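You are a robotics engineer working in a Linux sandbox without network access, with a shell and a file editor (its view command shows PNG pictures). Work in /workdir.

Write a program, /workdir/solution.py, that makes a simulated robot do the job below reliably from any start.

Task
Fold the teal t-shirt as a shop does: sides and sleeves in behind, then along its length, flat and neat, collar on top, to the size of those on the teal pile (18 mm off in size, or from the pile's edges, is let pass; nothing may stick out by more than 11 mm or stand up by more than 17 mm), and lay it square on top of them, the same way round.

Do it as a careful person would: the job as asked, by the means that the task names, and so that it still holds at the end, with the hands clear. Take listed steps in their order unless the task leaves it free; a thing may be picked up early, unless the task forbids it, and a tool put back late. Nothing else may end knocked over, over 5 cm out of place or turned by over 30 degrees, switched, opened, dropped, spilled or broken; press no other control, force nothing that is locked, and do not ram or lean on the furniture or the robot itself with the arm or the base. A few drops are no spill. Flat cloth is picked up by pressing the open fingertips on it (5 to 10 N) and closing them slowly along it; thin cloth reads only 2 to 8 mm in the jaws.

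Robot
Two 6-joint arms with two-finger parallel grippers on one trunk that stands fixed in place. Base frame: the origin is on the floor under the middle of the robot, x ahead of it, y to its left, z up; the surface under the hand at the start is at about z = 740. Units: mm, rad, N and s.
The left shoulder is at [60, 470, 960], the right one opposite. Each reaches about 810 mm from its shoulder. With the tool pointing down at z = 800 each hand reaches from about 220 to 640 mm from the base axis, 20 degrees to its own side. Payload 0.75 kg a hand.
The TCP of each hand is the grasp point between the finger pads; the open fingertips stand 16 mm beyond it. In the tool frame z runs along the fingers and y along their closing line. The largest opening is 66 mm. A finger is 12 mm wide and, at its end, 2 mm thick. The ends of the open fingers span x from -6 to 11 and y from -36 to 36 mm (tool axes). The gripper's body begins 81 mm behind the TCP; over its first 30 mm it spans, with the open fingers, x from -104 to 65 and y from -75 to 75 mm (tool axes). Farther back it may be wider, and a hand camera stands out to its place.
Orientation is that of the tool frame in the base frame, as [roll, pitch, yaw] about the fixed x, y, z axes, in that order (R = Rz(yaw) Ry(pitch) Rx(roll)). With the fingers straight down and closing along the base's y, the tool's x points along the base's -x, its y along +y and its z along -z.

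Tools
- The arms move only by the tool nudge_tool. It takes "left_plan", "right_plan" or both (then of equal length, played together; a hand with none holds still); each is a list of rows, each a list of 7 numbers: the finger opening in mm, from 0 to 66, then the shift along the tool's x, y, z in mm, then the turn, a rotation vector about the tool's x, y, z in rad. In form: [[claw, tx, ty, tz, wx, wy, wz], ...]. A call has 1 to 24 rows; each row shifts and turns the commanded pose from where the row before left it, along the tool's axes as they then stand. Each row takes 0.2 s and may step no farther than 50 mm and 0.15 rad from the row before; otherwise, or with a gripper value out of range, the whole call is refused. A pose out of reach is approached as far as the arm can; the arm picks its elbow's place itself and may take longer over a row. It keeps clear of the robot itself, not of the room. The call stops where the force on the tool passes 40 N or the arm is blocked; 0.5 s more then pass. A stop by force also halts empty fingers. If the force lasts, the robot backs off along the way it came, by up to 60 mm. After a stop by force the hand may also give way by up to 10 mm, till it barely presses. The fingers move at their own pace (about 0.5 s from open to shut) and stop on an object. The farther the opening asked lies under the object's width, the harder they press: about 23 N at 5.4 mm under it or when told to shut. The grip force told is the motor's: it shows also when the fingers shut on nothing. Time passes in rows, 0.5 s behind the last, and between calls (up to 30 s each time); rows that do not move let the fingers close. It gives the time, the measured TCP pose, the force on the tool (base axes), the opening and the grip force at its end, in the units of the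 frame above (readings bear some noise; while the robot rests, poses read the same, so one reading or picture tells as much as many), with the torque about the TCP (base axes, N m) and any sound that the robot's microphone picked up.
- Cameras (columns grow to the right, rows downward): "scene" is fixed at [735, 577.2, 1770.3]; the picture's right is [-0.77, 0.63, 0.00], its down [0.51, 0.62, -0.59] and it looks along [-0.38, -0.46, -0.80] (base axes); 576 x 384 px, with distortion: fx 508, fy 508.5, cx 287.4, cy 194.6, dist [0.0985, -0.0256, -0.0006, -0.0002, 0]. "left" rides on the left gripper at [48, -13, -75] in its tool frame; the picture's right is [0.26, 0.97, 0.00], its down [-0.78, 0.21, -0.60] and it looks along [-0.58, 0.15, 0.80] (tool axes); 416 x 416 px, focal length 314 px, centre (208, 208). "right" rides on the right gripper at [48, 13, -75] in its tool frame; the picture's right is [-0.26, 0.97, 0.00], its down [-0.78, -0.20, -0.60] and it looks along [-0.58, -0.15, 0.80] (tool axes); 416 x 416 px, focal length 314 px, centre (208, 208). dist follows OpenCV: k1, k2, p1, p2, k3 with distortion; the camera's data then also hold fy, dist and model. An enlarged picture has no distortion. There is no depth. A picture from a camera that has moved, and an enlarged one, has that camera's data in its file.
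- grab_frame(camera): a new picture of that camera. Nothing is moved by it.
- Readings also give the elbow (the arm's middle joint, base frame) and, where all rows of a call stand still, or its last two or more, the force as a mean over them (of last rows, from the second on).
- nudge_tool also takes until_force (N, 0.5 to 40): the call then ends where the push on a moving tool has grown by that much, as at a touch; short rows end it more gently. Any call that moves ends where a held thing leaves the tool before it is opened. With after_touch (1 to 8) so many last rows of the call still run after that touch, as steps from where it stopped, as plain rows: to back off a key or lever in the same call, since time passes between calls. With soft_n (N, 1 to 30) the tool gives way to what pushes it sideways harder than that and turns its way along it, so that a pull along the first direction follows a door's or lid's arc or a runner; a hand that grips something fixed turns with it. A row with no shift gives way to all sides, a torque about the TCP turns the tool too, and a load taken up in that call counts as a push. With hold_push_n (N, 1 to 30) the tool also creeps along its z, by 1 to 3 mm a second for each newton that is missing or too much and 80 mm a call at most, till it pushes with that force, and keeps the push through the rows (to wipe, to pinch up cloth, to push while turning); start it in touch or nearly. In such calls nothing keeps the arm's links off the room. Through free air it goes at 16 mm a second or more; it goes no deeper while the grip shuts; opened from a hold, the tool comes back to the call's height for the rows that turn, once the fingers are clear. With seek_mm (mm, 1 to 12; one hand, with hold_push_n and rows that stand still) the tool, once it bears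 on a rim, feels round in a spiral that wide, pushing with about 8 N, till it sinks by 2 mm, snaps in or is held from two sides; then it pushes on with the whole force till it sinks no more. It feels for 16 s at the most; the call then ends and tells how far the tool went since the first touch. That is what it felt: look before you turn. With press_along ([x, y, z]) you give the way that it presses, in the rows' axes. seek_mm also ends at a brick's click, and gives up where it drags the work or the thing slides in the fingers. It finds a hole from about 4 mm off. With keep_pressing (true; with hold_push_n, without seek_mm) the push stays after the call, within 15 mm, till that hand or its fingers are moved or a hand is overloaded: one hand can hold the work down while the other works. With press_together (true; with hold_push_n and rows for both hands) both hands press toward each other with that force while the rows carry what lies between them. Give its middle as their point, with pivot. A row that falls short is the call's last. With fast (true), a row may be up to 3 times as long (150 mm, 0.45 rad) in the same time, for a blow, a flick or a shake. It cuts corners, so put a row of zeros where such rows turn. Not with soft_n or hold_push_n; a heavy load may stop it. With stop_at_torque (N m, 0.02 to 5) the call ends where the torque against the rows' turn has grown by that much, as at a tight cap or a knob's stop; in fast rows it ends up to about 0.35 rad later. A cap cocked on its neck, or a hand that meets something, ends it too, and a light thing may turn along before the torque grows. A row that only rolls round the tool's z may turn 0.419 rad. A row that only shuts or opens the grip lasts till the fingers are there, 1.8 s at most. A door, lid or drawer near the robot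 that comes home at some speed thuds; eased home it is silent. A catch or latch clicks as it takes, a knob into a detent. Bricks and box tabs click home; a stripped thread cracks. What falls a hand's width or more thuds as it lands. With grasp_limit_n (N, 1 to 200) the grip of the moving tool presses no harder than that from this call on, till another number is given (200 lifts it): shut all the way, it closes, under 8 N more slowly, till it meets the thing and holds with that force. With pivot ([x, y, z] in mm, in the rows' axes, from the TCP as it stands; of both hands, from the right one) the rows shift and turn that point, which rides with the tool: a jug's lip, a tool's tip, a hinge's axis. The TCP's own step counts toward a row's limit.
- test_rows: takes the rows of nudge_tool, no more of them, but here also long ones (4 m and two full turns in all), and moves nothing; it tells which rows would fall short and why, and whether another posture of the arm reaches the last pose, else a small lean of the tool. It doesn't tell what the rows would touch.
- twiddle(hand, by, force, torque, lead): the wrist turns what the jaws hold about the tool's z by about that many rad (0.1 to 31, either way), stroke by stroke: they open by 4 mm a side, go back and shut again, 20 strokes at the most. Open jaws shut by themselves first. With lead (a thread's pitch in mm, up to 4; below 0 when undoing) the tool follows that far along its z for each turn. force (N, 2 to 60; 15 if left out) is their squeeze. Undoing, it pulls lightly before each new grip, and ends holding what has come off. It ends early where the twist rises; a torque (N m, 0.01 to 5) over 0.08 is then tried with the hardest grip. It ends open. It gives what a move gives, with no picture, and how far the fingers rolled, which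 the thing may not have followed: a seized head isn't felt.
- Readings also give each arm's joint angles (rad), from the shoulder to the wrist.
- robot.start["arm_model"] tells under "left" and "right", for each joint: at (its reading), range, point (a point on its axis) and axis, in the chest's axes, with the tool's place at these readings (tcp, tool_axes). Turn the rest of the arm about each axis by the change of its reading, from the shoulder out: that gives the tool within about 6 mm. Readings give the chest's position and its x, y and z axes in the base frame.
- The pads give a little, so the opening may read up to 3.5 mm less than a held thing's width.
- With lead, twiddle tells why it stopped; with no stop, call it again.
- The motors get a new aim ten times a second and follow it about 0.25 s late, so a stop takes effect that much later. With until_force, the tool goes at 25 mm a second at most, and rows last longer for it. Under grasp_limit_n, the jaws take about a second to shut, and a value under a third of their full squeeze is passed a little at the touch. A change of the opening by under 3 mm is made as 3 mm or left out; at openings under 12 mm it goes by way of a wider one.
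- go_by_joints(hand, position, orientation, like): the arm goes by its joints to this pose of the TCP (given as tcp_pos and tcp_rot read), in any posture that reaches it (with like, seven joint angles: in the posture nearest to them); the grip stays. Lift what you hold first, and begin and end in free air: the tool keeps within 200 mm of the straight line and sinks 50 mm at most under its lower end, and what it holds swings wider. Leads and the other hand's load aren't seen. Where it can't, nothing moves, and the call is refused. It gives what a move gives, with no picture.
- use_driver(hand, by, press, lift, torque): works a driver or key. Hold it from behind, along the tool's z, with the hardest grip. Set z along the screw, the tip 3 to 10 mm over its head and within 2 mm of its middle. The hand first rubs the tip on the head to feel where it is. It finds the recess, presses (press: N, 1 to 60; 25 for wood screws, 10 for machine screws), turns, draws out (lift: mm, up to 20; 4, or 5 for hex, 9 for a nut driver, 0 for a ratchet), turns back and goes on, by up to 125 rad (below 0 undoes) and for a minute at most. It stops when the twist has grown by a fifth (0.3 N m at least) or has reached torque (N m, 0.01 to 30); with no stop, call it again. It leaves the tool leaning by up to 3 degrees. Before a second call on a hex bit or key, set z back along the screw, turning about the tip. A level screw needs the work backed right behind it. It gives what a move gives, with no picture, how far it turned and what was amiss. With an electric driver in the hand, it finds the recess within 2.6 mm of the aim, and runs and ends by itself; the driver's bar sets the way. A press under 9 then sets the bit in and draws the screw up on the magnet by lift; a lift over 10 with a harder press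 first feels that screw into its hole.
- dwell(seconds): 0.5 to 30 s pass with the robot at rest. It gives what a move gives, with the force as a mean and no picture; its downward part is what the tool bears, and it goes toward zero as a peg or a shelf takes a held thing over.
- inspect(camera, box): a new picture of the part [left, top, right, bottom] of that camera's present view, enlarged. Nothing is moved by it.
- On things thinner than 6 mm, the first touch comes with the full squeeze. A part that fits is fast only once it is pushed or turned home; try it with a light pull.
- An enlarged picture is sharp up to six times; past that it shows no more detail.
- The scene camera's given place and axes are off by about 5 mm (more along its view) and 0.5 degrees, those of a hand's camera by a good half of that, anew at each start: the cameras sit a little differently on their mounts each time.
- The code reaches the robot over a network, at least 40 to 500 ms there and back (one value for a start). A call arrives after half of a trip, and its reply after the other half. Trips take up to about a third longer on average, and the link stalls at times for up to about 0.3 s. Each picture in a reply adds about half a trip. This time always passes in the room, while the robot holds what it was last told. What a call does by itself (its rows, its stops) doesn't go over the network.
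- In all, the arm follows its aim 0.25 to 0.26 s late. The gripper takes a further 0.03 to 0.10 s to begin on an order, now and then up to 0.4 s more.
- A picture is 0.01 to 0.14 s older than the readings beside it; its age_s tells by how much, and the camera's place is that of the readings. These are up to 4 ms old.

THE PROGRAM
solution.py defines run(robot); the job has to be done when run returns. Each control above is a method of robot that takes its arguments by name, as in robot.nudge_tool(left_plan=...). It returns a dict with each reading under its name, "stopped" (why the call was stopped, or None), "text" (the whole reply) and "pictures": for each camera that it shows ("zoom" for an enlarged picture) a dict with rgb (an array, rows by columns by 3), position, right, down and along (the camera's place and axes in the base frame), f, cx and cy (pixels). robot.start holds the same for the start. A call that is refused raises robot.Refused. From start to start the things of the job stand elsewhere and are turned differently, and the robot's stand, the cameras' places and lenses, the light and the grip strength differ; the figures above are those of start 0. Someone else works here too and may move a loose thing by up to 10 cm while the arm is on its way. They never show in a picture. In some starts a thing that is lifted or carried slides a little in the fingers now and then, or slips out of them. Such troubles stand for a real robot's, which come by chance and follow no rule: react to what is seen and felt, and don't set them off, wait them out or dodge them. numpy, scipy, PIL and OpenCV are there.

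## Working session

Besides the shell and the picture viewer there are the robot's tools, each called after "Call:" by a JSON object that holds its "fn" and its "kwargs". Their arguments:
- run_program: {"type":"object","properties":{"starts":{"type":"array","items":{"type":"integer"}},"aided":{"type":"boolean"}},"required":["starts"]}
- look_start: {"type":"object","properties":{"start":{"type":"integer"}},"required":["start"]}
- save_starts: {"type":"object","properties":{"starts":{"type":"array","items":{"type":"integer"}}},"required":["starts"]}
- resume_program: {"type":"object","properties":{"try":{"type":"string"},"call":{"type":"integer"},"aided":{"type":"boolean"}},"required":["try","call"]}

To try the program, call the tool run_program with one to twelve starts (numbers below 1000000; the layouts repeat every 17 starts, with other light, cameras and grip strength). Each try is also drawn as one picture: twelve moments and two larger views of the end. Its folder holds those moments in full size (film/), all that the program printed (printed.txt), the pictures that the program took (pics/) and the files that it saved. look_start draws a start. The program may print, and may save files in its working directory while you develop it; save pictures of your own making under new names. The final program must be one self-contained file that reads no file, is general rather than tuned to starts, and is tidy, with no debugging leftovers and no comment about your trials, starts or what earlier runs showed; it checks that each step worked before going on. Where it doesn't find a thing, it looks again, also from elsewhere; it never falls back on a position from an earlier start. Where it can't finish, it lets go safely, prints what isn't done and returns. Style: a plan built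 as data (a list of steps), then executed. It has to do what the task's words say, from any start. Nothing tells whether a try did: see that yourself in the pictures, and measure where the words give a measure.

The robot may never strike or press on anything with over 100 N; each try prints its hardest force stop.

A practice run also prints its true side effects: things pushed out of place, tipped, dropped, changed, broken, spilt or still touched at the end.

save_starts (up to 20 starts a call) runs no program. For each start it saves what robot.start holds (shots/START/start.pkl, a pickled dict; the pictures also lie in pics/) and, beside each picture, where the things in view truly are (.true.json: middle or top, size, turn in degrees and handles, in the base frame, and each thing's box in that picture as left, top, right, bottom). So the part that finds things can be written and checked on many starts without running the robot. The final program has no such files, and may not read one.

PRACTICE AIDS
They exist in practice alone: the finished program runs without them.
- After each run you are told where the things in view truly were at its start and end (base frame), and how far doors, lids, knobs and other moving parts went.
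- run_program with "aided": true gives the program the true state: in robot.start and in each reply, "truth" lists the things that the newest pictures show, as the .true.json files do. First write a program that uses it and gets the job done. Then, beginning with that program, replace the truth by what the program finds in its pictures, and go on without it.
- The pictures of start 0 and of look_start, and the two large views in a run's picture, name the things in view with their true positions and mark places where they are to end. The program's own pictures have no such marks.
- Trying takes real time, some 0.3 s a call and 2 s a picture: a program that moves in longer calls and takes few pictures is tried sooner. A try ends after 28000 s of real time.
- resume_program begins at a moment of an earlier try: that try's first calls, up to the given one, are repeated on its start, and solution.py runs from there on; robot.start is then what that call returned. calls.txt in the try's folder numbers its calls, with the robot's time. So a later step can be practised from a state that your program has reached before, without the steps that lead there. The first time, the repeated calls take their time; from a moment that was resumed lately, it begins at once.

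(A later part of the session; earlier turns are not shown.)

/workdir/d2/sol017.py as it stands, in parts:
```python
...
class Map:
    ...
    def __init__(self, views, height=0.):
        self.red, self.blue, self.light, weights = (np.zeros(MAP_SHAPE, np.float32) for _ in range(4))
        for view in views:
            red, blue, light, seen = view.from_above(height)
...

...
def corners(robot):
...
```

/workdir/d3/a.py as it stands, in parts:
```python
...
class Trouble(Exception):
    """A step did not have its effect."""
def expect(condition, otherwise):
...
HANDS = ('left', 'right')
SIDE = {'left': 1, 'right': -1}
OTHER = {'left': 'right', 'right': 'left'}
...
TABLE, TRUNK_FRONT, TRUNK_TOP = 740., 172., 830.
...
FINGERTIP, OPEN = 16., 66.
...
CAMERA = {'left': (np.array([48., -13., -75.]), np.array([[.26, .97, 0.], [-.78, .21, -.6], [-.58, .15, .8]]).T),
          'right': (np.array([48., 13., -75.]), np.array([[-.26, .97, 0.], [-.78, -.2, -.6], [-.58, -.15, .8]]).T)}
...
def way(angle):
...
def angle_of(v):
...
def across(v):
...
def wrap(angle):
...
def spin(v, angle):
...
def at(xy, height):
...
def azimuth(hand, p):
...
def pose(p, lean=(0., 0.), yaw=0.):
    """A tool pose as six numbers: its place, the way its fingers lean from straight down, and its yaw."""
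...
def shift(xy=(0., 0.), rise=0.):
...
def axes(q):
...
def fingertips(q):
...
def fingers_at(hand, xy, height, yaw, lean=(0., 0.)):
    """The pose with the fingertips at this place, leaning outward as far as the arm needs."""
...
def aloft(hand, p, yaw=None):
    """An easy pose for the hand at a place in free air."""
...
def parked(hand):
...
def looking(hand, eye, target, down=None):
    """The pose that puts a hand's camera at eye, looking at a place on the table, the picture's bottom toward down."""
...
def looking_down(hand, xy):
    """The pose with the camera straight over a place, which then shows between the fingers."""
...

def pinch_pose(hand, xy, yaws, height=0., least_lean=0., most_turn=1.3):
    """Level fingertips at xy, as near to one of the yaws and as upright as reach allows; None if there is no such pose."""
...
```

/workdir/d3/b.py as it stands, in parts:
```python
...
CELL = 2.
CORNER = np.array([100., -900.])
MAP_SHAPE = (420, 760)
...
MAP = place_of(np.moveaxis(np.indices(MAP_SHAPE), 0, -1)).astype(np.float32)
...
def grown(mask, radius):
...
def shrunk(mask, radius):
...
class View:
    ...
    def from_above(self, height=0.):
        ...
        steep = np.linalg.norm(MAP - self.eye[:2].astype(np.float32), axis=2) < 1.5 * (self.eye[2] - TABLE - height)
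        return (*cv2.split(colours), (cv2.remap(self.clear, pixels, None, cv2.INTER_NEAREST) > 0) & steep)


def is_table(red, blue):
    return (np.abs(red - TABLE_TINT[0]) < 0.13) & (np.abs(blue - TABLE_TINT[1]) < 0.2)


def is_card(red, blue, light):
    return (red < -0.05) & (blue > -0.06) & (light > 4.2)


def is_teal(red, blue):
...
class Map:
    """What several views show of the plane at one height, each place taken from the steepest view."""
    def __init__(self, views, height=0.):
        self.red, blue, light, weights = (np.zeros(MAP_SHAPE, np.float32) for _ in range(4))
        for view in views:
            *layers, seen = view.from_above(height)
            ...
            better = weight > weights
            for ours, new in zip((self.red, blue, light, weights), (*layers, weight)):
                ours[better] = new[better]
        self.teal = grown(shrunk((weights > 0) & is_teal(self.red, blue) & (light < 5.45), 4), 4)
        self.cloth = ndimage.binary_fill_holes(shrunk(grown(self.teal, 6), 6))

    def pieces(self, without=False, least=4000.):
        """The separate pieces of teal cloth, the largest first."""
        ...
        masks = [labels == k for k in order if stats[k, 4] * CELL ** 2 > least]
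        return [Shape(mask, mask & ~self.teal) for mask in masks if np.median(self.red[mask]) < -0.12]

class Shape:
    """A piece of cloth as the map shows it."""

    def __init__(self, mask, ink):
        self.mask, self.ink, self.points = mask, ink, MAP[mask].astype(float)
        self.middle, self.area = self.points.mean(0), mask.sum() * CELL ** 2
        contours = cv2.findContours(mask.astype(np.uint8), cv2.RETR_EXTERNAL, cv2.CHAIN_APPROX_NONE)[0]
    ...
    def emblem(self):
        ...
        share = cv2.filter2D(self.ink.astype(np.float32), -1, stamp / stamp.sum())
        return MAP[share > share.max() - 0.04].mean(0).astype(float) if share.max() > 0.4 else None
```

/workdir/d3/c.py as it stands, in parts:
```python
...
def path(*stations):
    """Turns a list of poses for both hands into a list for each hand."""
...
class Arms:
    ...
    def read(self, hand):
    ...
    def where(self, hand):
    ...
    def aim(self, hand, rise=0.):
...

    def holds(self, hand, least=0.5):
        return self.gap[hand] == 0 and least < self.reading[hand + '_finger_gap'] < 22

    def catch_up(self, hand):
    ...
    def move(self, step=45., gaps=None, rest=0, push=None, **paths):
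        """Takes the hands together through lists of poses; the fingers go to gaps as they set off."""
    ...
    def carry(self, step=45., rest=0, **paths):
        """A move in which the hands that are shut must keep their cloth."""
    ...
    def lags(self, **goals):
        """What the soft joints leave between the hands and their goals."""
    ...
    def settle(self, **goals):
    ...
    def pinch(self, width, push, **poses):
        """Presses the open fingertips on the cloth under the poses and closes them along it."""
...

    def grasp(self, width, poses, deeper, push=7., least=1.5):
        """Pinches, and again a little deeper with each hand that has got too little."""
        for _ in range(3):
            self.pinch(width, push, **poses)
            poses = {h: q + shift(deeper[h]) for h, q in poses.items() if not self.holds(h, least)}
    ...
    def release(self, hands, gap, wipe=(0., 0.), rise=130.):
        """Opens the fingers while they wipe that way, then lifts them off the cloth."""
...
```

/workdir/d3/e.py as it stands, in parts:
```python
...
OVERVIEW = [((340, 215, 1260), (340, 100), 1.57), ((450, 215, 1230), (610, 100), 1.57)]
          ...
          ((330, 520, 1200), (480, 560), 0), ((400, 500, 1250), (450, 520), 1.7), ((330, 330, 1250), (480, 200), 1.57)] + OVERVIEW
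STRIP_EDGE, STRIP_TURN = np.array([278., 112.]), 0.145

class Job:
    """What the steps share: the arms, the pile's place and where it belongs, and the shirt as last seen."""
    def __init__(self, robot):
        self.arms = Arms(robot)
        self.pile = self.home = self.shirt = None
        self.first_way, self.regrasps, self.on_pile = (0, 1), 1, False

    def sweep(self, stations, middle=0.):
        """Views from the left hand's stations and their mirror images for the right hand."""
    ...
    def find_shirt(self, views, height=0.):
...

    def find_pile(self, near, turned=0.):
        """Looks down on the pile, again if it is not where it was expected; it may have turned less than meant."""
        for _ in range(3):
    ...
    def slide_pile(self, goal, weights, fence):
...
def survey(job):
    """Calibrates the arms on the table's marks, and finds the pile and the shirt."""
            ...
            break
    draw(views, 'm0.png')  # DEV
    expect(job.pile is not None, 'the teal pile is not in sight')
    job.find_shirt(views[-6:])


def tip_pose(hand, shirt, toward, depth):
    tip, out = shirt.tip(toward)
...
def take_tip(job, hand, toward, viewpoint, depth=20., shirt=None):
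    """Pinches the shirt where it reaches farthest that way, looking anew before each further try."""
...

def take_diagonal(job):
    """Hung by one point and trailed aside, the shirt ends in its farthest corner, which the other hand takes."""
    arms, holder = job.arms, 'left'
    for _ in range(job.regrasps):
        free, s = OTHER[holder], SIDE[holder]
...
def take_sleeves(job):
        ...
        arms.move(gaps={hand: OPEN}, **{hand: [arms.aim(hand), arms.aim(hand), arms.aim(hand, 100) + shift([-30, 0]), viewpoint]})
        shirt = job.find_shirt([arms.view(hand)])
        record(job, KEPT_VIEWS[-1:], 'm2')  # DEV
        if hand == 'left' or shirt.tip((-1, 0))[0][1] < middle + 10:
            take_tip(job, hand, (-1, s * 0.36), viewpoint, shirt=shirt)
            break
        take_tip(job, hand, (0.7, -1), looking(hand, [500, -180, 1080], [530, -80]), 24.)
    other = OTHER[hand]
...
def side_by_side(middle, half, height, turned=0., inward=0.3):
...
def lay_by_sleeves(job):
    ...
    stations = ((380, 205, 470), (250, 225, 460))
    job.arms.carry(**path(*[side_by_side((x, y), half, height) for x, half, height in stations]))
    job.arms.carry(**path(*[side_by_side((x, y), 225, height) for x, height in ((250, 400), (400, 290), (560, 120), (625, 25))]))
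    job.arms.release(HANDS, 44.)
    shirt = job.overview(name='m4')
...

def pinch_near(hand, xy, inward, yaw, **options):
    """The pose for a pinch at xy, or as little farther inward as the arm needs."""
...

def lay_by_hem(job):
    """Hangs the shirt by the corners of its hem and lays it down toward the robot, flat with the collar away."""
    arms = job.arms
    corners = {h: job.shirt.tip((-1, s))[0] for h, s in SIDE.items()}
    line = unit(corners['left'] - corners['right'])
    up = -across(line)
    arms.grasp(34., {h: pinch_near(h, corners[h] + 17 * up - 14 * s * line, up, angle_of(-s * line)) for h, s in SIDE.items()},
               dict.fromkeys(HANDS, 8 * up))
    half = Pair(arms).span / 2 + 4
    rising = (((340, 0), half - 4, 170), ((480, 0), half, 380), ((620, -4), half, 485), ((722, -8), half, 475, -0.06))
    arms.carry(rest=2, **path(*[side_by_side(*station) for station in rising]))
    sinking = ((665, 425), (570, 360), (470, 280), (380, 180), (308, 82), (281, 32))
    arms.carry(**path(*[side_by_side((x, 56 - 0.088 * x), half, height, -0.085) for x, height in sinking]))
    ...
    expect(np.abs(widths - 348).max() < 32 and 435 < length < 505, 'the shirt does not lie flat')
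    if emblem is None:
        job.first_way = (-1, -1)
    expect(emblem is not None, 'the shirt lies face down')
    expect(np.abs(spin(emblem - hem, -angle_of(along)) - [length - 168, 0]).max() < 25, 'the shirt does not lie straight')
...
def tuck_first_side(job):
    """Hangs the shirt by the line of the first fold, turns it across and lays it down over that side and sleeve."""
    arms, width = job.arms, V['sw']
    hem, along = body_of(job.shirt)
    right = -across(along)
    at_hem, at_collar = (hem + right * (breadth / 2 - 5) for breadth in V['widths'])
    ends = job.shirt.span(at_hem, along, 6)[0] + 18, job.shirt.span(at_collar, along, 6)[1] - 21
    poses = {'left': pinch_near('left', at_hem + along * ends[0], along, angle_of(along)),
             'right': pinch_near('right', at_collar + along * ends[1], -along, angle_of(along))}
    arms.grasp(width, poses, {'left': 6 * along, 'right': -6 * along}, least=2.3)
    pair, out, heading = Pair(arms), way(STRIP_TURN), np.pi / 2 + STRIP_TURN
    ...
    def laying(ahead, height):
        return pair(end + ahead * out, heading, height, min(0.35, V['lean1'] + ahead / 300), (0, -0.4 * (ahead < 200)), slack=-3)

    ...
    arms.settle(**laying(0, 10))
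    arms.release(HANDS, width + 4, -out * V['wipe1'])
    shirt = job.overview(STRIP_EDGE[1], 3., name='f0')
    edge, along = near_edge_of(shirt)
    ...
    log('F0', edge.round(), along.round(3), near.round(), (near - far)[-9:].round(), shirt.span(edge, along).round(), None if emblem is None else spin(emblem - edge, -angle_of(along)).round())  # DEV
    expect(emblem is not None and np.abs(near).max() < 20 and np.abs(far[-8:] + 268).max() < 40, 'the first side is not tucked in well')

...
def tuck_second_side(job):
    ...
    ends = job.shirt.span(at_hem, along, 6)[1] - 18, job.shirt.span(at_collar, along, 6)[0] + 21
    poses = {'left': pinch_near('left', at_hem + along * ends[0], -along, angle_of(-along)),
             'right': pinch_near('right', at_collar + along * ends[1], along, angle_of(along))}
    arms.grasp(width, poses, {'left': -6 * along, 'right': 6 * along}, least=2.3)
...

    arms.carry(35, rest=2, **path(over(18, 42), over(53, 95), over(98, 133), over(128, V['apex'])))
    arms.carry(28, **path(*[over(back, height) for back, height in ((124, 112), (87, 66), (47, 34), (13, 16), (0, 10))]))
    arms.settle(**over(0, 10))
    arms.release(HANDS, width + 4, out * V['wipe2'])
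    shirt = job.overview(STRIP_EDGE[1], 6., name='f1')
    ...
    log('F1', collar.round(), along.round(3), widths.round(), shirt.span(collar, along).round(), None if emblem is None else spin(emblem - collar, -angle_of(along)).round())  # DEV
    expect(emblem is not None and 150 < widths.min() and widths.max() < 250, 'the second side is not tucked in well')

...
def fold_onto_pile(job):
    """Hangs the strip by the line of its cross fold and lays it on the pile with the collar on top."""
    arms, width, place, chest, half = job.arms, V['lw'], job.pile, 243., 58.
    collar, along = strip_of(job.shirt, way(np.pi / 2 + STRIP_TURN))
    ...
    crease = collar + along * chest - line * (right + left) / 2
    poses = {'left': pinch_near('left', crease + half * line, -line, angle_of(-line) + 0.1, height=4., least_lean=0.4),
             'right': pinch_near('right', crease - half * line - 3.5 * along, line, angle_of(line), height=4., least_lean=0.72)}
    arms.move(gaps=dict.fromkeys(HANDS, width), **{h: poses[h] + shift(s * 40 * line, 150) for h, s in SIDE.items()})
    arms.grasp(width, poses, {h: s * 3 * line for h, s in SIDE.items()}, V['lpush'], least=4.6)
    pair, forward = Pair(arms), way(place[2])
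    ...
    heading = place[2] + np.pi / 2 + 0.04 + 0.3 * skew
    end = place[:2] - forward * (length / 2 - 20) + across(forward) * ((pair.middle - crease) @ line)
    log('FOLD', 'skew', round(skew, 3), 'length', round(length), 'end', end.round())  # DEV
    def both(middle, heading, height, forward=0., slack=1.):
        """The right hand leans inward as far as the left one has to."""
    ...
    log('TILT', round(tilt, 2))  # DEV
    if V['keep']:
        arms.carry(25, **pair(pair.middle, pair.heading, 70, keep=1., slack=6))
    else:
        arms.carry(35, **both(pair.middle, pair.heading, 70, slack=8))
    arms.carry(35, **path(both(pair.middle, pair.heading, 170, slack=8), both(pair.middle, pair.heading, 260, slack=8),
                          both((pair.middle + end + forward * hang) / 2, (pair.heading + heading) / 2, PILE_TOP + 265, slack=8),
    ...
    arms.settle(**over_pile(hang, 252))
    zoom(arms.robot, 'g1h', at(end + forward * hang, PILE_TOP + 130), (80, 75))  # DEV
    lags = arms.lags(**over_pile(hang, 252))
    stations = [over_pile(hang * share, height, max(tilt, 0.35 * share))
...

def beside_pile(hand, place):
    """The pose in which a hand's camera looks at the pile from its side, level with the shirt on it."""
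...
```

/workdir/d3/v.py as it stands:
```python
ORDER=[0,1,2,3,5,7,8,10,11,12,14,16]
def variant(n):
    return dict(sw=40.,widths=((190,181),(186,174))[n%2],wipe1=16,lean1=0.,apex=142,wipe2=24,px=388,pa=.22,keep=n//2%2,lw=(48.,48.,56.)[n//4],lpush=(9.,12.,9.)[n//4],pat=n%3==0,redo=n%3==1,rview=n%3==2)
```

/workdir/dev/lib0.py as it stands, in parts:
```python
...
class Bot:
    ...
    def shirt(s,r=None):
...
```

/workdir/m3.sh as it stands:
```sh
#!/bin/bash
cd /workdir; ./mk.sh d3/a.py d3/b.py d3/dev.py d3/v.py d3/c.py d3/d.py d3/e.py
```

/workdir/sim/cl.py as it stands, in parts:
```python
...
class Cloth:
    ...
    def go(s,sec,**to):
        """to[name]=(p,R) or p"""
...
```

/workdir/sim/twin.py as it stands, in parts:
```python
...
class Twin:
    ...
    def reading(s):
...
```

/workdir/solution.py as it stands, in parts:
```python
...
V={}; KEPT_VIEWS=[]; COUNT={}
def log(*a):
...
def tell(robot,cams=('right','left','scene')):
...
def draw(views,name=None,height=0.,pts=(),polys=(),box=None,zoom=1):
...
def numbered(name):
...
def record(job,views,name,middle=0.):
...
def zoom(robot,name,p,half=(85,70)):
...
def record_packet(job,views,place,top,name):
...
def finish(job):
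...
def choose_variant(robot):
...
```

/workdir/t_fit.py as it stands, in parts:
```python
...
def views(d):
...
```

```bash
cd /workdir/d3; cp e.py e023.py; cp ../solution.py sol023.py; python3 - <<'E'
import re
def sub(f,a,b,n=1):
    s=open(f).read(); assert s.count(a)>=1,(f,a); assert n==0 or s.count(a)==n,(f,a,s.count(a)); open(f,'w').write(s.replace(a,b))
# vision
sub('b.py','''        self.red, blue, light, weights = (np.zeros(MAP_SHAPE, np.float32) for _ in range(4))
''','''        self.red, self.blue, self.light, weights = (np.zeros(MAP_SHAPE, np.float32) for _ in range(4))
''')
sub('b.py','zip((self.red, blue, light, weights), (*layers, weight))','zip((self.red, self.blue, self.light, weights), (*layers, weight))')
sub('b.py','''        self.teal = grown(shrunk((weights > 0) & is_teal(self.red, blue) & (light < 5.45), 4), 4)
        self.cloth = ndimage.binary_fill_holes(shrunk(grown(self.teal, 6), 6))
''','''        teal = grown(shrunk((weights > 0) & is_teal(self.red, self.blue) & (self.light < 5.45), 4), 4)
        self.cloth = ndimage.binary_fill_holes(shrunk(grown(teal, 6), 6))

    def rims(self):
        """A band along the edges of flat card, which a pinch would catch with the cloth."""
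        card, table = is_card(self.red, self.blue, self.light), is_table(self.red, self.blue)
        return grown(shrunk(card, 6), 24) & grown(shrunk(table, 4), 22)
''')
sub('b.py','Shape(mask, mask & ~self.teal)','Shape(mask, self.red)')
sub('b.py','''    def __init__(self, mask, ink):
        self.mask, self.ink, self.points = mask, ink, MAP[mask].astype(float)
''','''    def __init__(self, mask, red):
        self.mask, self.points = mask, MAP[mask].astype(float)
        self.ink = shrunk(mask, 6) & (red > np.median(red[mask]) + 0.11)
''')
sub('b.py','if share.max() > 0.4 else None','if share.max() > 0.55 else None')
sub('b.py','''(cv2.remap(self.clear, pixels, None, cv2.INTER_NEAREST) > 0) & steep)
''','''(cv2.remap(self.clear, pixels, None, cv2.INTER_NEAREST) > 0) & steep)

    def rise(self, line, height):
        """How far cloth stands above that height along a line, seen from the side against the wall."""
        pixels = np.array([self.pixels(line, height + rise) for rise in range(90)])
        red = cv2.remap(self.colours, pixels, None, cv2.INTER_LINEAR)[..., 0]
        cloth = ndimage.binary_opening(red < np.median(red[-20:]) - 0.11, np.ones((3, 9)))
        labels = ndimage.label(ndimage.binary_closing(cloth, np.ones((7, 1))))[0]
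        return np.nonzero(np.isin(labels, labels[:15][labels[:15] > 0]))[0].max(initial=0)
''')
# arms
sub('c.py','''    def holds(self, hand, least=0.5):
        return self.gap[hand] == 0 and least < self.reading[hand + '_finger_gap'] < 22
''','''    def held(self, hand):
        """How thick the cloth in a hand is."""
        gap = self.reading[hand + '_finger_gap']
        return gap if self.gap[hand] == 0 and gap < 22 else 0.

    def holds(self, hand, least=1.):
        return self.held(hand) > least
''')
# steps
sub('e.py','''        self.pile = self.home = self.shirt = None
        self.first_way, self.regrasps, self.on_pile = (0, 1), 1, False
''','''        self.pile = self.home = self.shirt = self.rims = None
        self.first_grip, self.regrasps, self.on_pile = ('left', (0, 1)), 1, False
''')
sub('e.py','''    def find_pile(self, near, turned=0.):
''','''    def on_rim(self, q):
        tips = fingertips(q)[:2] + np.outer((-18, 0, 18), axes(q)[:2, 1])
        return self.rims[tuple(np.clip((tips - CORNER) / CELL + 0.5, 0, np.subtract(MAP_SHAPE, 1)).astype(int).T)].any()

    def pinch_near(self, hand, xy, inward, yaws, most_turn=0.5, **options):
        """A pinch at xy, or as little farther inward as reach and the card's rim call for; None if there is none."""
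        poses = [pinch_pose(hand, xy + depth * inward, yaws, most_turn, **options) for depth in range(0, 43, 6)]
        q = min((q for q in poses if q is not None), key=self.on_rim, default=None)  # DEV
        log('TAKE', hand, xy.round(), None if q is None else (q.round(2), self.on_rim(q), [k for k, p in enumerate(poses) if p is q]))  # DEV
        return min((q for q in poses if q is not None), key=self.on_rim, default=None)

    def pinch_of_tip(self, hand, toward, depth):
        tip, out = self.shirt.tip(toward)
        yaws = sorted((angle_of(out), angle_of(-out)), key=lambda yaw: abs(wrap(yaw - azimuth(hand, tip))))
        return self.pinch_near(hand, tip - depth * out, -out, yaws, 1.3)

    def find_pile(self, near, turned=0.):
''')
sub('a.py','def pinch_pose(hand, xy, yaws, height=0., least_lean=0., most_turn=1.3):','def pinch_pose(hand, xy, yaws, most_turn, height=0., least_lean=0.):')
s=open('e.py').read()
a=s.index('def tip_pose('); b=s.index('def take_diagonal(')
s=s[:a]+'''def take_tip(job, hand, toward, viewpoint, depth=20., seen=False):
    """Pinches the shirt where it reaches farthest that way, looking anew before each further try."""
    for extra in (0, 8, 16, 40):
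        if extra or not seen:
            job.find_shirt(job.arms.look(**{hand: viewpoint}))
        q = job.pinch_of_tip(hand, toward, depth + extra)
        if q is not None:
            job.arms.pinch(44., 7., **{hand: q})
            if job.arms.holds(hand, 1.5):
                return
            job.arms.release([hand], OPEN)
    raise Trouble('the fingers did not get a corner of the shirt')


def take_corner(job):
    """A hand takes the shirt by an outer point."""
    grips = [job.first_grip] + [(h, (x, s * y)) for h, s in SIDE.items() for x, y in ((0, 1), (-1, 1), (-1, 0))]
    hand, toward = next((grip for grip in grips if job.pinch_of_tip(*grip, 20.) is not None), (None, None))
    expect(hand, 'the shirt lies out of reach')
    if (hand, toward) != job.first_grip:
        job.regrasps = 2
    job.first_grip = 'left', FAR_LEFT
    s, tip = SIDE[hand], job.shirt.tip(toward)[0]
    viewpoint = looking(hand, [max(tip[0] - 60, 270), tip[1] + s * 50, 1020], tip)
    job.arms.move(**{hand: viewpoint, OTHER[hand]: looking(OTHER[hand], [380, -s * 330, 1100], [420, -s * 100])})
    take_tip(job, hand, toward, viewpoint)


'''+s[b:]
a=s.index('def pinch_near(hand'); b=s.index('def lay_by_hem(')
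s=s[:a]+s[b:]
open('e.py','w').write(s)
sub('e.py','''    job.find_shirt(views[-6:])
''','''    job.rims = Map(views).rims()
    im = draw(views); im[(job.rims & ~shrunk(job.rims, 2))[::-1, ::-1]] = (255, 0, 0); cv2.imwrite('m0.png', im[..., ::-1])  # DEV
    job.find_shirt(views[-6:])
''')
sub('e.py',"    draw(views, 'm0.png')  # DEV\n",'')
sub('e.py','''0.145
''','''0.145
FAR_LEFT = (0.45, 1)
''')
sub('e.py',"    arms, holder = job.arms, 'left'\n","    arms = job.arms\n    holder = max(HANDS, key=arms.held)\n")
sub('e.py','''        shirt = job.find_shirt([arms.view(hand)])
        record(job, KEPT_VIEWS[-1:], 'm2')  # DEV
        if hand == 'left' or shirt.tip((-1, 0))[0][1] < middle + 10:
            take_tip(job, hand, (-1, s * 0.36), viewpoint, shirt=shirt)
            break
''','''        x, y = job.find_shirt([arms.view(hand)]).tip((-1, 0))[0]
        record(job, KEPT_VIEWS[-1:], 'm2')  # DEV
        log('M2', hand, x, y)  # DEV
        expect(x < 460, 'no sleeve trails from the shirt')
        if hand == 'left' or y < middle + 10:
            take_tip(job, hand, (-1, s * 0.36), viewpoint, seen=True)
            break
''')
sub('e.py','''    job.arms.carry(**path(*[side_by_side((x, y), half, height) for x, half, height in stations]))
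''','''    job.arms.carry(**path(*[side_by_side((x, y), half, height) for x, half, height in stations]))
    fault(job, 'sleeves')  # DEV
''')
sub('e.py','''    arms.grasp(34., {h: pinch_near(h, corners[h] + 17 * up - 14 * s * line, up, angle_of(-s * line)) for h, s in SIDE.items()},
               dict.fromkeys(HANDS, 8 * up))
''','''    poses = {h: job.pinch_near(h, corners[h] + 17 * up - 14 * s * line, up, [angle_of(-s * line)]) for h, s in SIDE.items()}
    arms.grasp(34., poses, dict.fromkeys(HANDS, 6 * up))
''')
sub('e.py','''    sinking = ((665, 425)''','''    fault(job, 'hem')  # DEV
    sinking = ((665, 425)''')
sub('e.py','''    if emblem is None:
        job.first_way = (-1, -1)
''','''    if V['faults'][:1] == [('face', None)]: V['faults'].pop(0); emblem = None  # DEV
    if emblem is None:
        job.first_grip = 'right', (-1, 1)
''')
sub('e.py',"pinch_near('left', at_hem + along * ends[0], along, angle_of(along))","job.pinch_near('left', at_hem + along * ends[0], along, [angle_of(along)])")
sub('e.py',"pinch_near('right', at_collar + along * ends[1], -along, angle_of(along))","job.pinch_near('right', at_collar + along * ends[1], -along, [angle_of(along)])")
sub('e.py',"pinch_near('left', at_hem + along * ends[0], -along, angle_of(-along))","job.pinch_near('left', at_hem + along * ends[0], -along, [angle_of(-along)])")
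sub('e.py',"pinch_near('right', at_collar + along * ends[1], along, angle_of(along))","job.pinch_near('right', at_collar + along * ends[1], along, [angle_of(along)])")
sub('e.py',"pinch_near('left', crease + half * line, -line, angle_of(-line) + 0.1,","job.pinch_near('left', crease + half * line, -line, [angle_of(-line) + 0.1],")
sub('e.py',"pinch_near('right', crease - half * line - 3.5 * along, line, angle_of(line),","job.pinch_near('right', crease - half * line - 3.5 * along, line, [angle_of(line)],")
sub('e.py',', least=2.3)',')',2)
sub('c.py','push=7., least=1.5):','push=7., least=2.3):')
sub('c.py','''        """Pinches, and again a little deeper with each hand that has got too little."""
''','''        """Pinches, and again a little deeper with each hand that has got too little."""
        expect(all(q is not None for q in poses.values()), 'the cloth lies out of reach')
''')
sub('e.py','''    arms.release(HANDS, width + 4, -out * V['wipe1'])
''','''    arms.release(HANDS, width + 4, -16 * out)
    job.first_grip = 'left', (1, -0.6)
''')
sub('e.py',"min(0.35, V['lean1'] + ahead / 300)","min(0.35, ahead / 300)")
sub('e.py',"    expect(emblem is not None and np.abs(near)","    fault(job, 'f0')  # DEV\n    expect(emblem is not None and np.abs(near)")
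sub('e.py',"    expect(emblem is not None and 150 <","    fault(job, 'f1')  # DEV\n    expect(emblem is not None and 150 <")
sub('e.py',"arms, width = job.arms, V['sw']","arms, width = job.arms, 40.",2)
sub('e.py',"V['widths']","STRIP_WIDTHS",2)
sub('e.py',"STRIP_EDGE, STRIP_TURN = np.array([278., 112.]), 0.145","STRIP_EDGE, STRIP_TURN, STRIP_WIDTHS = np.array([278., 112.]), 0.145, (193., 183.)")
sub('e.py',"V['apex']","142"); sub('e.py',"out * V['wipe2']","24 * out"); sub('e.py',"V['px']","388"); sub('e.py',"V['pa']","0.22")
sub('e.py',"job.arms, V['lw'], job.pile, 243., 58.","job.arms, 48., job.pile, 248., 58.")
sub('e.py',"V['lpush'], least=4.6","9., 4.6")
sub('e.py',"(length / 2 - 20)","(length / 2 - 22)")
sub('e.py','''    if V['keep']:
        arms.carry(25, **pair(pair.middle, pair.heading, 70, keep=1., slack=6))
    else:
        arms.carry(35, **both(pair.middle, pair.heading, 70, slack=8))
''','''    arms.carry(25, **pair(pair.middle, pair.heading, 70, keep=1., slack=6))
''')
sub('e.py','''    arms.move(gaps=dict.fromkeys(HANDS, width), **{h: poses[h] + shift(s * 40 * line, 150) for h, s in SIDE.items()})
''','''    expect(all(q is not None for q in poses.values()), 'the strip lies out of reach')
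    arms.move(gaps=dict.fromkeys(HANDS, width), **{h: poses[h] + shift(s * 40 * line, 150) for h, s in SIDE.items()})
''')
sub('e.py',"    zoom(arms.robot, 'g1h', at(end + forward * hang, PILE_TOP + 130), (80, 75))  # DEV\n","")
s=open('e.py').read()
a=s.index('def beside_pile(')
s=s[:a]+'''def on_pile(place, along, aside):
    return place[:2] + spin(np.array([along, aside], float), place[2])


def push_side(job, side, style):
    """The right fingertips nudge a side of the folded shirt in, where it has spread near the collar."""
    arms, place = job.arms, job.pile
    lean, stations = STYLES[style]
    inward = -side * across(way(place[2]))
    poses = [fingers_at('right', on_pile(place, 68, side * (off + 7)), PILE_TOP + height, place[2] + np.pi / 2, lean * inward)
             for off, height in stations]
    arms.move(gaps={'right': 54.}, right=[poses[0] + shift(rise=110), poses[0]])
    arms.settle(right=poses[0])
    lag = arms.lags(right=None)['right'] * [1, 1, 1, 0, 0, 0]
    arms.move(15, right=[q + lag for q in poses[1:]])
    arms.settle(right=poses[-1])
    log('   pushed to', spin(fingertips(arms.where('right'))[:2] - place[:2], -place[2]).round(), (fingertips(arms.where('right'))[2] - TABLE - PILE_TOP).round(1))  # DEV
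    arms.move(30, right=[arms.aim('right') - shift(40 * inward), arms.aim('right', 110) - shift(45 * inward)])


def pat(job, spots, depth, rest):
    """The open right fingertips press the folded shirt flat at these places."""
    arms, place = job.arms, job.pile
    above, down = ([fingers_at('right', on_pile(place, *spot), PILE_TOP + height, place[2]) for spot in spots] for height in (62, depth))
    arms.move(gaps={'right': 44.}, right=[above[0] + shift(rise=40), above[0]])
    arms.move(35, right=[q for a, d in zip(above, down) for q in (a, d, *[d] * rest, a + shift(rise=6))])


def height_of_packet(job):
    """The left camera looks across the pile, level with the shirt on it."""
    arms, place = job.arms, job.pile
    yaw = place[2] - np.pi / 2 - 0.15
    q = pose(at(on_pile(place, 0, 330), 85), 0.95 * way(yaw), yaw)
    q -= pose(axes(q) @ CAMERA['left'][0])
    arms.move(gaps={'left': OPEN}, left=[q + shift(rise=150), q], right=[aloft('right', [380, place[1] - 260, 1080])] * 2)
    arms.settle(left=q)
    view = arms.view('left')
    cv2.imwrite(numbered('sl') + '.png', view.rgb[..., ::-1])  # DEV
    arms.move(left=[q + shift(rise=200), parked('left')])
    return view.rise(np.array([on_pile(place, along, 0) for along in range(-100, 101, 2)]), PILE_TOP)


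def check_packet(job):
    """Looks at the folded shirt from above and from the side."""
    arms, place = job.arms, job.pile

    def look(name):
        record_packet(job, arms.look(right=looking_down('right', place[:2])), place, PILE_TOP, name)
    arms.move(left=parked('left'), right=looking_down('right', place[:2]))
    look('g1')
    for side in (-1, 1):
        push_side(job, side, V['style'])
        log('SQUARED', side, V['style']); tell(arms.robot, ('right',))
    look('g2')
    for spots in (((-92, -42), (-92, 42)), ((-15, 44), (-15, -44)), ((20, -55), (20, 33)), ((50, 55), (50, -33)), ((80, -48), (80, 48))):
        pat(job, spots, V['depth'], V['rest'])
        log('PAT', spots); tell(arms.robot, ('right',))
    look('g3')
    for side in (1, -1):
        push_side(job, side, V['style2'])
        log('SQUARED', side, V['style2']); tell(arms.robot, ('right',))
    look('g4')
    pat(job, ((35, -44), (35, 0), (35, 44), (65, 22), (65, -22)), V['depth'] - 12, V['rest'])
    look('g5')
    log('HEIGHT', height_of_packet(job))
    expect(arms.reading['time_s'] > 450, 'test of the start over')  # DEV


def return_pile(job):
    """Slides the pile back to where it stood."""
    if job.home is not None:
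        off = job.slide_pile(job.home, np.array([0.7, 0.7, 55]), (np.array([0., 60.]), way(np.pi / 2)))
        job.arms.move(**{h: parked(h) for h in HANDS})
        expect(off < 35, 'the pile is not back in its place')


def put_down(job):
    """Lowers what a hand still holds onto the middle of the table, its held point last, and lets go."""
    arms = job.arms
    holder = max(HANDS, key=arms.held)
    free = [h for h in HANDS if h != holder or not arms.holds(h)]
    if any(arms.gap[h] == 0 for h in free):
        arms.release(free, OPEN, rise=90)
    arms.move(**{h: [arms.aim(h, 60 * (arms.aim(h)[2] < 950)), parked(h)] for h in free})
    if holder not in free:
        lowering = ((340, -40, 1300), (320, 50, 1340), (345, 60, 1130), (365, 105, 950), (385, 215, 810))
        arms.move(**{holder: [arms.aim(holder, 100)] + [aloft(holder, p) for p in lowering]})
        arms.release([holder], OPEN)
        job.first_grip, job.on_pile = (holder, FAR_LEFT), False


def take_off_pile(job):
    """Lifts a shirt that lies badly off the pile by its shoulder."""
    if job.on_pile:
        place = job.pile
        q = job.pinch_near('right', on_pile(place, 70, 60), -way(place[2]), [place[2]], height=PILE_TOP + 8)
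        job.arms.grasp(50., {'right': q}, {'right': -20 * way(place[2])})
        put_down(job)
        job.first_grip = 'left', FAR_LEFT


def search(job):
    """Finds the shirt anew, wherever it has come to lie."""
    views, job.regrasps = [], 2
    for middle in (40., -200., 250.):
        views += job.sweep(OVERVIEW, middle)
        if Map(views).pieces(footprint(job.pile, 18), 15000):
            break
    record(job, views, 'r', 40.)  # DEV
    job.find_shirt(views)


# ---------------------------------------------------------------- the plan

START_OVER = [('put the shirt down', put_down),
              ('take the shirt off the pile', take_off_pile),
              ('slide the pile back', return_pile),
              ('find the shirt again', search)]
PLAN = [('take the shirt by a corner', take_corner),
        ('take the opposite corner', take_diagonal),
        ('take both sleeves', take_sleeves),
        ('lay the shirt out by its sleeves', lay_by_sleeves),
        ('lay it flat by its hem', lay_by_hem),
        ('tuck in the first side and sleeve', tuck_first_side),
        ('tuck in the second side and sleeve', tuck_second_side),
        ('slide the pile within reach', fetch_pile),
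        ('fold the shirt along its length onto the pile', fold_onto_pile),
        ('check the folded shirt', check_packet)]
FINISH = [('empty the hands', put_down),
          ('slide the pile back', return_pile)]


def carry_out(job, steps):
    """Runs steps in their order, and returns what went wrong in the first that fails."""
    for name, step in steps:
        if job.arms.reading['time_s'] > 545 and steps is not FINISH and name != 'check the folded shirt': return 'cap'  # DEV
        log('STEP', name)  # DEV
        try:
            step(job)
        except (Trouble, job.arms.robot.Refused) as trouble:
            log('TROUBLE', name, trouble)  # DEV
            return f'{name}: {trouble}'
        except Exception:  # DEV
            import traceback; log('CRASH', traceback.format_exc()); return 'crash'  # DEV


def run(robot):
    choose_variant(robot)  # DEV
    job = Job(robot)
    survey(job)
    trouble = carry_out(job, PLAN)
    for _ in range(5):
        if trouble and trouble != 'cap':
            print(trouble)
            trouble = carry_out(job, START_OVER + PLAN)
    if job.arms.reading['time_s'] < 530:  # DEV
        carry_out(job, FINISH)
    finish(job)  # DEV
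'''
open('e.py','w').write(s)
open('v.py','w').write('''ORDER=[0,1,2,3,5,7,8,10,11,12,14,16]
STYLES=[(0.,((150,3),(96,3))),(-.45,((150,-6),(108,-6))),(.5,((150,-4),(114,0),(94,10))),(-.25,((150,4),(88,4)))]
def variant(n):
    faults={1:[('sleeves','left'),('face',None)],4:[('hem','left'),('f0',None)],7:[('hem','right'),('f1',None)]}.get(n,[])
    k=[0,0,1,2,0,3,0,0,1,2,3,0][n]
    return dict(faults=faults,style=k,style2=(k+(1,2,3)[n%3])%4,depth=(0,-12)[n%2],rest=(0,2)[n//2%2])
def fault(job,name):
    if V['faults'] and V['faults'][0][0]==name:
        hand=V['faults'].pop(0)[1]
        if hand:
            job.arms.move(gaps={hand:30.},rest=2,**{hand:job.arms.aim(hand)}); job.arms.move(gaps={hand:0.},rest=4,**{hand:job.arms.aim(hand)})
        raise Trouble('test fault '+name)
''')
E
cd /workdir; ./m3.sh; cat mk.sh; cat mock.py | head -60; cat sim/twin.py | head -120
```

```text
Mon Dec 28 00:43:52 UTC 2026
#!/bin/bash
cd /workdir; cat "$@" > solution.py; python3 -m py_compile solution.py && date
"""kinematic dry run: checks row limits and reach"""
import sys, pickle, numpy as np, importlib, os
from scipy.spatial.transform import Rotation as Rot
np.set_printoptions(suppress=True,precision=2,linewidth=200)
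class Mock:
    class Refused(Exception): pass
    def __init__(s,start,sol,truths):
        s.start=pickle.load(open(f'/workdir/shots/{start}/start.pkl','rb')); s.sol=sol; s.truths=truths; s.t=0
        import json,glob
        tr=[]
        for f in glob.glob(f'/workdir/shots/{start}/pics/*.true.json'):
            j=json.load(open(f)); tr+= j if isinstance(j,list) else j.get('things',[])
        s.start['truth']=tr
        s.p={h:(np.array(s.start[h+'_tcp_pos'],float),Rot.from_euler('xyz',s.start[h+'_tcp_rot']).as_matrix()) for h in ('left','right')}; s.g={'left':66,'right':66}; s.j={}
    def reading(s):
        r={'time_s':round(s.t,1),'stopped':None,'text':'','pictures':{}}
        for h,(p,R) in s.p.items():
            r[h+'_tcp_pos']=list(p); r[h+'_tcp_rot']=list(Rot.from_matrix(R).as_euler('xyz')); r[h+'_ft_force']=[0,0,0]; r[h+'_finger_gap']=max(2.7,s.g[h])
        return r
    def nudge_tool(s,left_plan=None,right_plan=None,**kw):
        for h,pl in (('left',left_plan),('right',right_plan)):
            if pl is None: continue
            assert 1<=len(pl)<=24; n=len(pl)
            for r in pl:
                assert np.linalg.norm(r[1:4])<=50 and np.linalg.norm(r[4:])<=0.15 and 0<=r[0]<=66,r
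                p,R=s.p[h]; s.p[h]=(p+R@r[1:4],R@Rot.from_rotvec(r[4:]).as_matrix()); s.g[h]=r[0]
                q=s.sol.pose_of(h,*s.p[h]); j=s.sol.joints(h,q)
                if j is None or j[2]<0.3 or j[1]>1.2217 or abs(j[5])>3.05 or j[4]>2.19 or abs(j[3])>3.05: print('  UNREACH t',round(s.t,1),h,q.round(2),None if j is None else j.round(2))
                elif h in s.j and np.abs(j-s.j[h]).max()>0.5: print('  JUMP t',round(s.t,1),h,q.round(2),s.j[h].round(2),j.round(2))
                if j is not None: s.j[h]=j
        s.t+=0.2*n+0.7; r=s.reading()
        if 'hold_push_n' in kw:
            h='left' if left_plan else 'right'; s.p[h]=(s.p[h][0]-[0,0,10],s.p[h][1])
        return r
    def inspect(s,camera,box): return {'pictures':{'zoom':{'rgb':np.zeros((9,9,3),'u1')}}}
    def grab_frame(s,camera):
        if camera=='scene': return {'truth':[dict(name='teal t-shirt',centre=[0,0,0])],'pictures':{'scene':{'rgb':np.zeros((384,576,3),'u1')}}}
        p,R=s.p[camera]; c,A=s.sol.CAMERA[camera]; u,_,v=np.linalg.svd(A); C=R@u@v
        return {'pictures':{camera:dict(rgb=np.zeros((416,416,3),'u1')+100,position=p+R@c,right=C[:,0],down=C[:,1],along=C[:,2],f=314.5,cx=208,cy=208)}}
"""mock robot with the surrogate cloth, rendered cameras and clearance checks"""
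import sys,os; sys.path[:0]=['/workdir','/workdir/sim']
from cl import *
import solution as P, pickle
np.set_printoptions(suppress=True,precision=2,linewidth=200)
Z=np.array([0,0,740.]); FL=np.diag([-1.,1,-1])
def parts(h,gap):
    s=-1 if h=='left' else 1; g=gap/2
    d=dict(tips=[(x,y*(g+3),16) for x in(-6,11) for y in(-1,1)],fing=[(x*k,y*(g+3+19*k),16-76*k) for x in(-15,15) for y in(-1,1) for k in (.25,.5,1)],rail=[(x,y*max(55,g+42),z) for x in(-20,20) for y in(-1,0,1) for z in(-81,-111)],
      brk=[(x,y*35,z) for x in (-104,-60) for y in(-1,0,1) for z in(-81,-111)],cam=[(x,13*s+y*22,z) for x,z in((65,-70),(75,-100),(40,-65)) for y in(-1,1)],wrist=[(x*35,y*35,z) for x in(-1,1) for y in(-1,1) for z in(-150,-200)])
    return np.vstack(list(d.values())).astype(float),sum([[k]*len(v) for k,v in d.items()],[])
class Twin:
    class Refused(Exception): pass
    def __init__(s,cloth,pile,seed=0):
        s.start=pickle.load(open('/workdir/shots/0/start.pkl','rb')); s.c=cloth; s.pile=np.array(pile,float); s.t=0; s.seen=set(); s.j={}; s.out=[]; s.rng=np.random.default_rng(seed)
        s.p={h:(np.array(s.start[h+'_tcp_pos'],float),Rot.from_euler('xyz',s.start[h+'_tcp_rot']).as_matrix()) for h in P.HANDS}; s.g={'left':66,'right':66}; s.floor={h:0 for h in P.HANDS}
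    def say(s,key,*a):
        key=(key,int(s.t/6))
        if key not in s.seen: s.seen.add(key); s.out.append(' '.join(map(str,('  t',round(s.t),*key[0],*a))))
    def real(s,h):
        p,R=s.p[h]; low=(p+16*R[:,2])[2]-740; return p+[0,0,max(0,2-low)],R
    def reading(s):
        r={'time_s':round(s.t,1),'stopped':None,'text':'','pictures':{}}
        for h in s.p:
            p,R=s.real(h); r[h+'_tcp_pos']=list(p); r[h+'_tcp_rot']=list(Rot.from_matrix(R).as_euler('xyz')); r[h+'_ft_force']=[0,0,0]; r[h+'_finger_gap']=max((2.7 if len(s.c.grips[h]['idx'])<5 else 6.5) if h in s.c.grips else 0,s.g[h])
        return r
    def tip(s,h): p,R=s.real(h); return p+16*R[:,2]-Z,R@FL
    def check(s):
        pts={}
        for h in s.p:
            p,R=s.real(h); q=P.pose_of(h,p,R); j=P.joints(h,q); L,names=parts(h,s.g[h]); X=pts[h]=p+L@R.T
            if j is None or j[2]<0.3 or j[1]>1.2217 or abs(j[5])>3.05 or j[4]>2.19 or abs(j[3])>3.05: s.say(('UNREACH',h),q.round(2),None if j is None else j.round(2))
            elif h in s.j and np.abs(j-s.j[h]).max()>0.5: s.say(('JUMP',h),q.round(2),s.j[h].round(2),j.round(2))
            if j is not None: s.j[h]=j
            d=np.hypot(np.maximum(X[:,0]-170,0),np.maximum(X[:,2]-830,0))
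            if d.min()<12: s.say(('BEAM',h,names[d.argmin()]),round(d.min()),q.round(2))
            k=16+X[16:,2].argmin()
            if X[k,2]<750: s.say(('TABLE',h,names[k]),round(X[k,2]),q.round(2))
            loc=P.spin(X[:,:2]-s.pile[:2],-s.pile[2]); ins=(np.abs(loc)<[125,110]).all(1)&(X[:,2]<785)
            if ins.any() and not s.pushing: s.say(('PILE',h,names[np.flatnonzero(ins)[0]]),q.round(2))
        D=np.linalg.norm(pts['left'][:,None]-pts['right'],axis=2)
        if D.min()<35: i,k=np.unravel_index(D.argmin(),D.shape); s.say(('HANDS',names[i],names[k]),round(D.min()))
    pushing=False
    def nudge_tool(s,left_plan=None,right_plan=None,**kw):
        plans={h:p for h,p in (('left',left_plan),('right',right_plan)) if p is not None}; n=len(next(iter(plans.values()))); c=s.c; w0=dict(s.g); assert 1<=n<=24
        for k in range(n):
            for h,pl in plans.items():
                r=pl[k]; assert len(pl)==n and np.linalg.norm(r[1:4])<=50 and np.linalg.norm(r[4:])<=0.15 and 0<=r[0]<=66,r
                p,R=s.p[h]; s.p[h]=(p+R@r[1:4],R@Rot.from_rotvec(r[4:]).as_matrix()); s.g[h]=r[0]
                if r[0]>14 and h in c.grips: c.drop(h,sec=.3)
            s.t+=.2; s.check()
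            if c.grips and 'hold_push_n' not in kw: c.go(.2,**{h:s.tip(h) for h in c.grips})
        if 'hold_push_n' in kw and all(pl[-1][0]==0 for pl in plans.values()):
            s.t+=5
            for h in plans:
                p,R=s.tip(h); e=s.rng.normal(0,s.noise,2)
                try: c.grab(h,p[:2]+e,R,w0[h],1 if w0[h]<46 else 2); c.grips[h]['p']=np.array([*p[:2],c.grips[h]['p'][2]])
                except Exception as e: s.say(('EMPTY',h),p)
            c.go(.3)
        elif c.grips or s.had: c.go(.4)
        s.had=bool(c.grips); s.t+=.7; return s.reading()
    had=False; noise=0.
    def render(s,eye,C,f,size):
        im=np.full((size[1],size[0],3),(150,105,70),'u1'); x=s.c.x+Z; T=s.c.T
        def px(X): d=(X-eye)@C; return np.round((d[:,:2]/np.maximum(d[:,2:],5)*f+np.array(size)/2-.5)*16).astype('i4')
        B=s.pile[:2]+P.spin(np.array([[1,1],[1,-1],[-1,-1],[-1,1]])*[119.,105],s.pile[2]); V=np.array([[*b,z] for z in (750,776) for b in B])
        if (((V-eye)@C)[:,2]>50).all(): cv2.fillConvexPoly(im,cv2.convexHull(px(V)),(70,135,110),cv2.LINE_AA,4)
        N=np.cross(x[T[:,1]]-x[T[:,0]],x[T[:,2]]-x[T[:,0]]); N/=np.linalg.norm(N,axis=1)[:,None]; U=px(x); M=x[T].mean(1); near=((M-eye)*N).sum(1)
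        for k in np.argsort(M[:,2]):
            cv2.fillConvexPoly(im,U[T[k]],tuple(float(v) for v in (np.array([80,150,120.]) if near[k]<0 else np.array([85,140,118.]))*(.5+.55*abs(N[k]@[.3,.3,.9]))),cv2.LINE_8,4)
            if np.linalg.norm(s.c.P[T[k]].mean(0)-[310,0])<42 and near[k]<0: cv2.fillConvexPoly(im,U[T[k]],(240,230,170),cv2.LINE_8,4)
        return im
    def truth(s): return [dict(name='teal t-shirt',centre=[0,0,0],own_corners=[list(s.c.pt(p)+Z) for p in ((0,175),(0,-175),(358,-272),(358,272))],neck=list(s.c.pt((465,0))+Z),top_z=round(s.c.x[:,2].max()+740))]
    def inspect(s,camera,box):
        s.c.snap('',35,215,size=300,scale=.55); return {'pictures':{'zoom':{'rgb':s.c.frames[-1][...,::-1]}},'truth':s.truth()}
    def grab_frame(s,camera):
        if camera=='scene': return {'truth':s.truth(),'pictures':{'scene':{'rgb':np.zeros((384,576,3),'u1')}}}
        p,R=s.real(camera); c,A=P.CAMERA[camera]; u,_,v=np.linalg.svd(A); C=R@u@v; s.t+=.3
        return {'pictures':{camera:dict(rgb=s.render(p+R@c,C,314.5,(416,416)),position=p+R@c,right=C[:,0],down=C[:,1],along=C[:,2],f=314.5,cx=208,cy=208)}}
HOME={2:(415,-638,-.42),0:(518,-534,-.14),1:(455,-520,.55),3:(415,-638,-.42),4:(391,-682,.52),5:(423,-674,-.23),6:(375,-698,.3),7:(401,-412,-.25),9:(509,-528,-.1),11:(449,-387,-.42),13:(455,-571,-.35),15:(532,-600,.5),16:(495,-508,.54)}
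```

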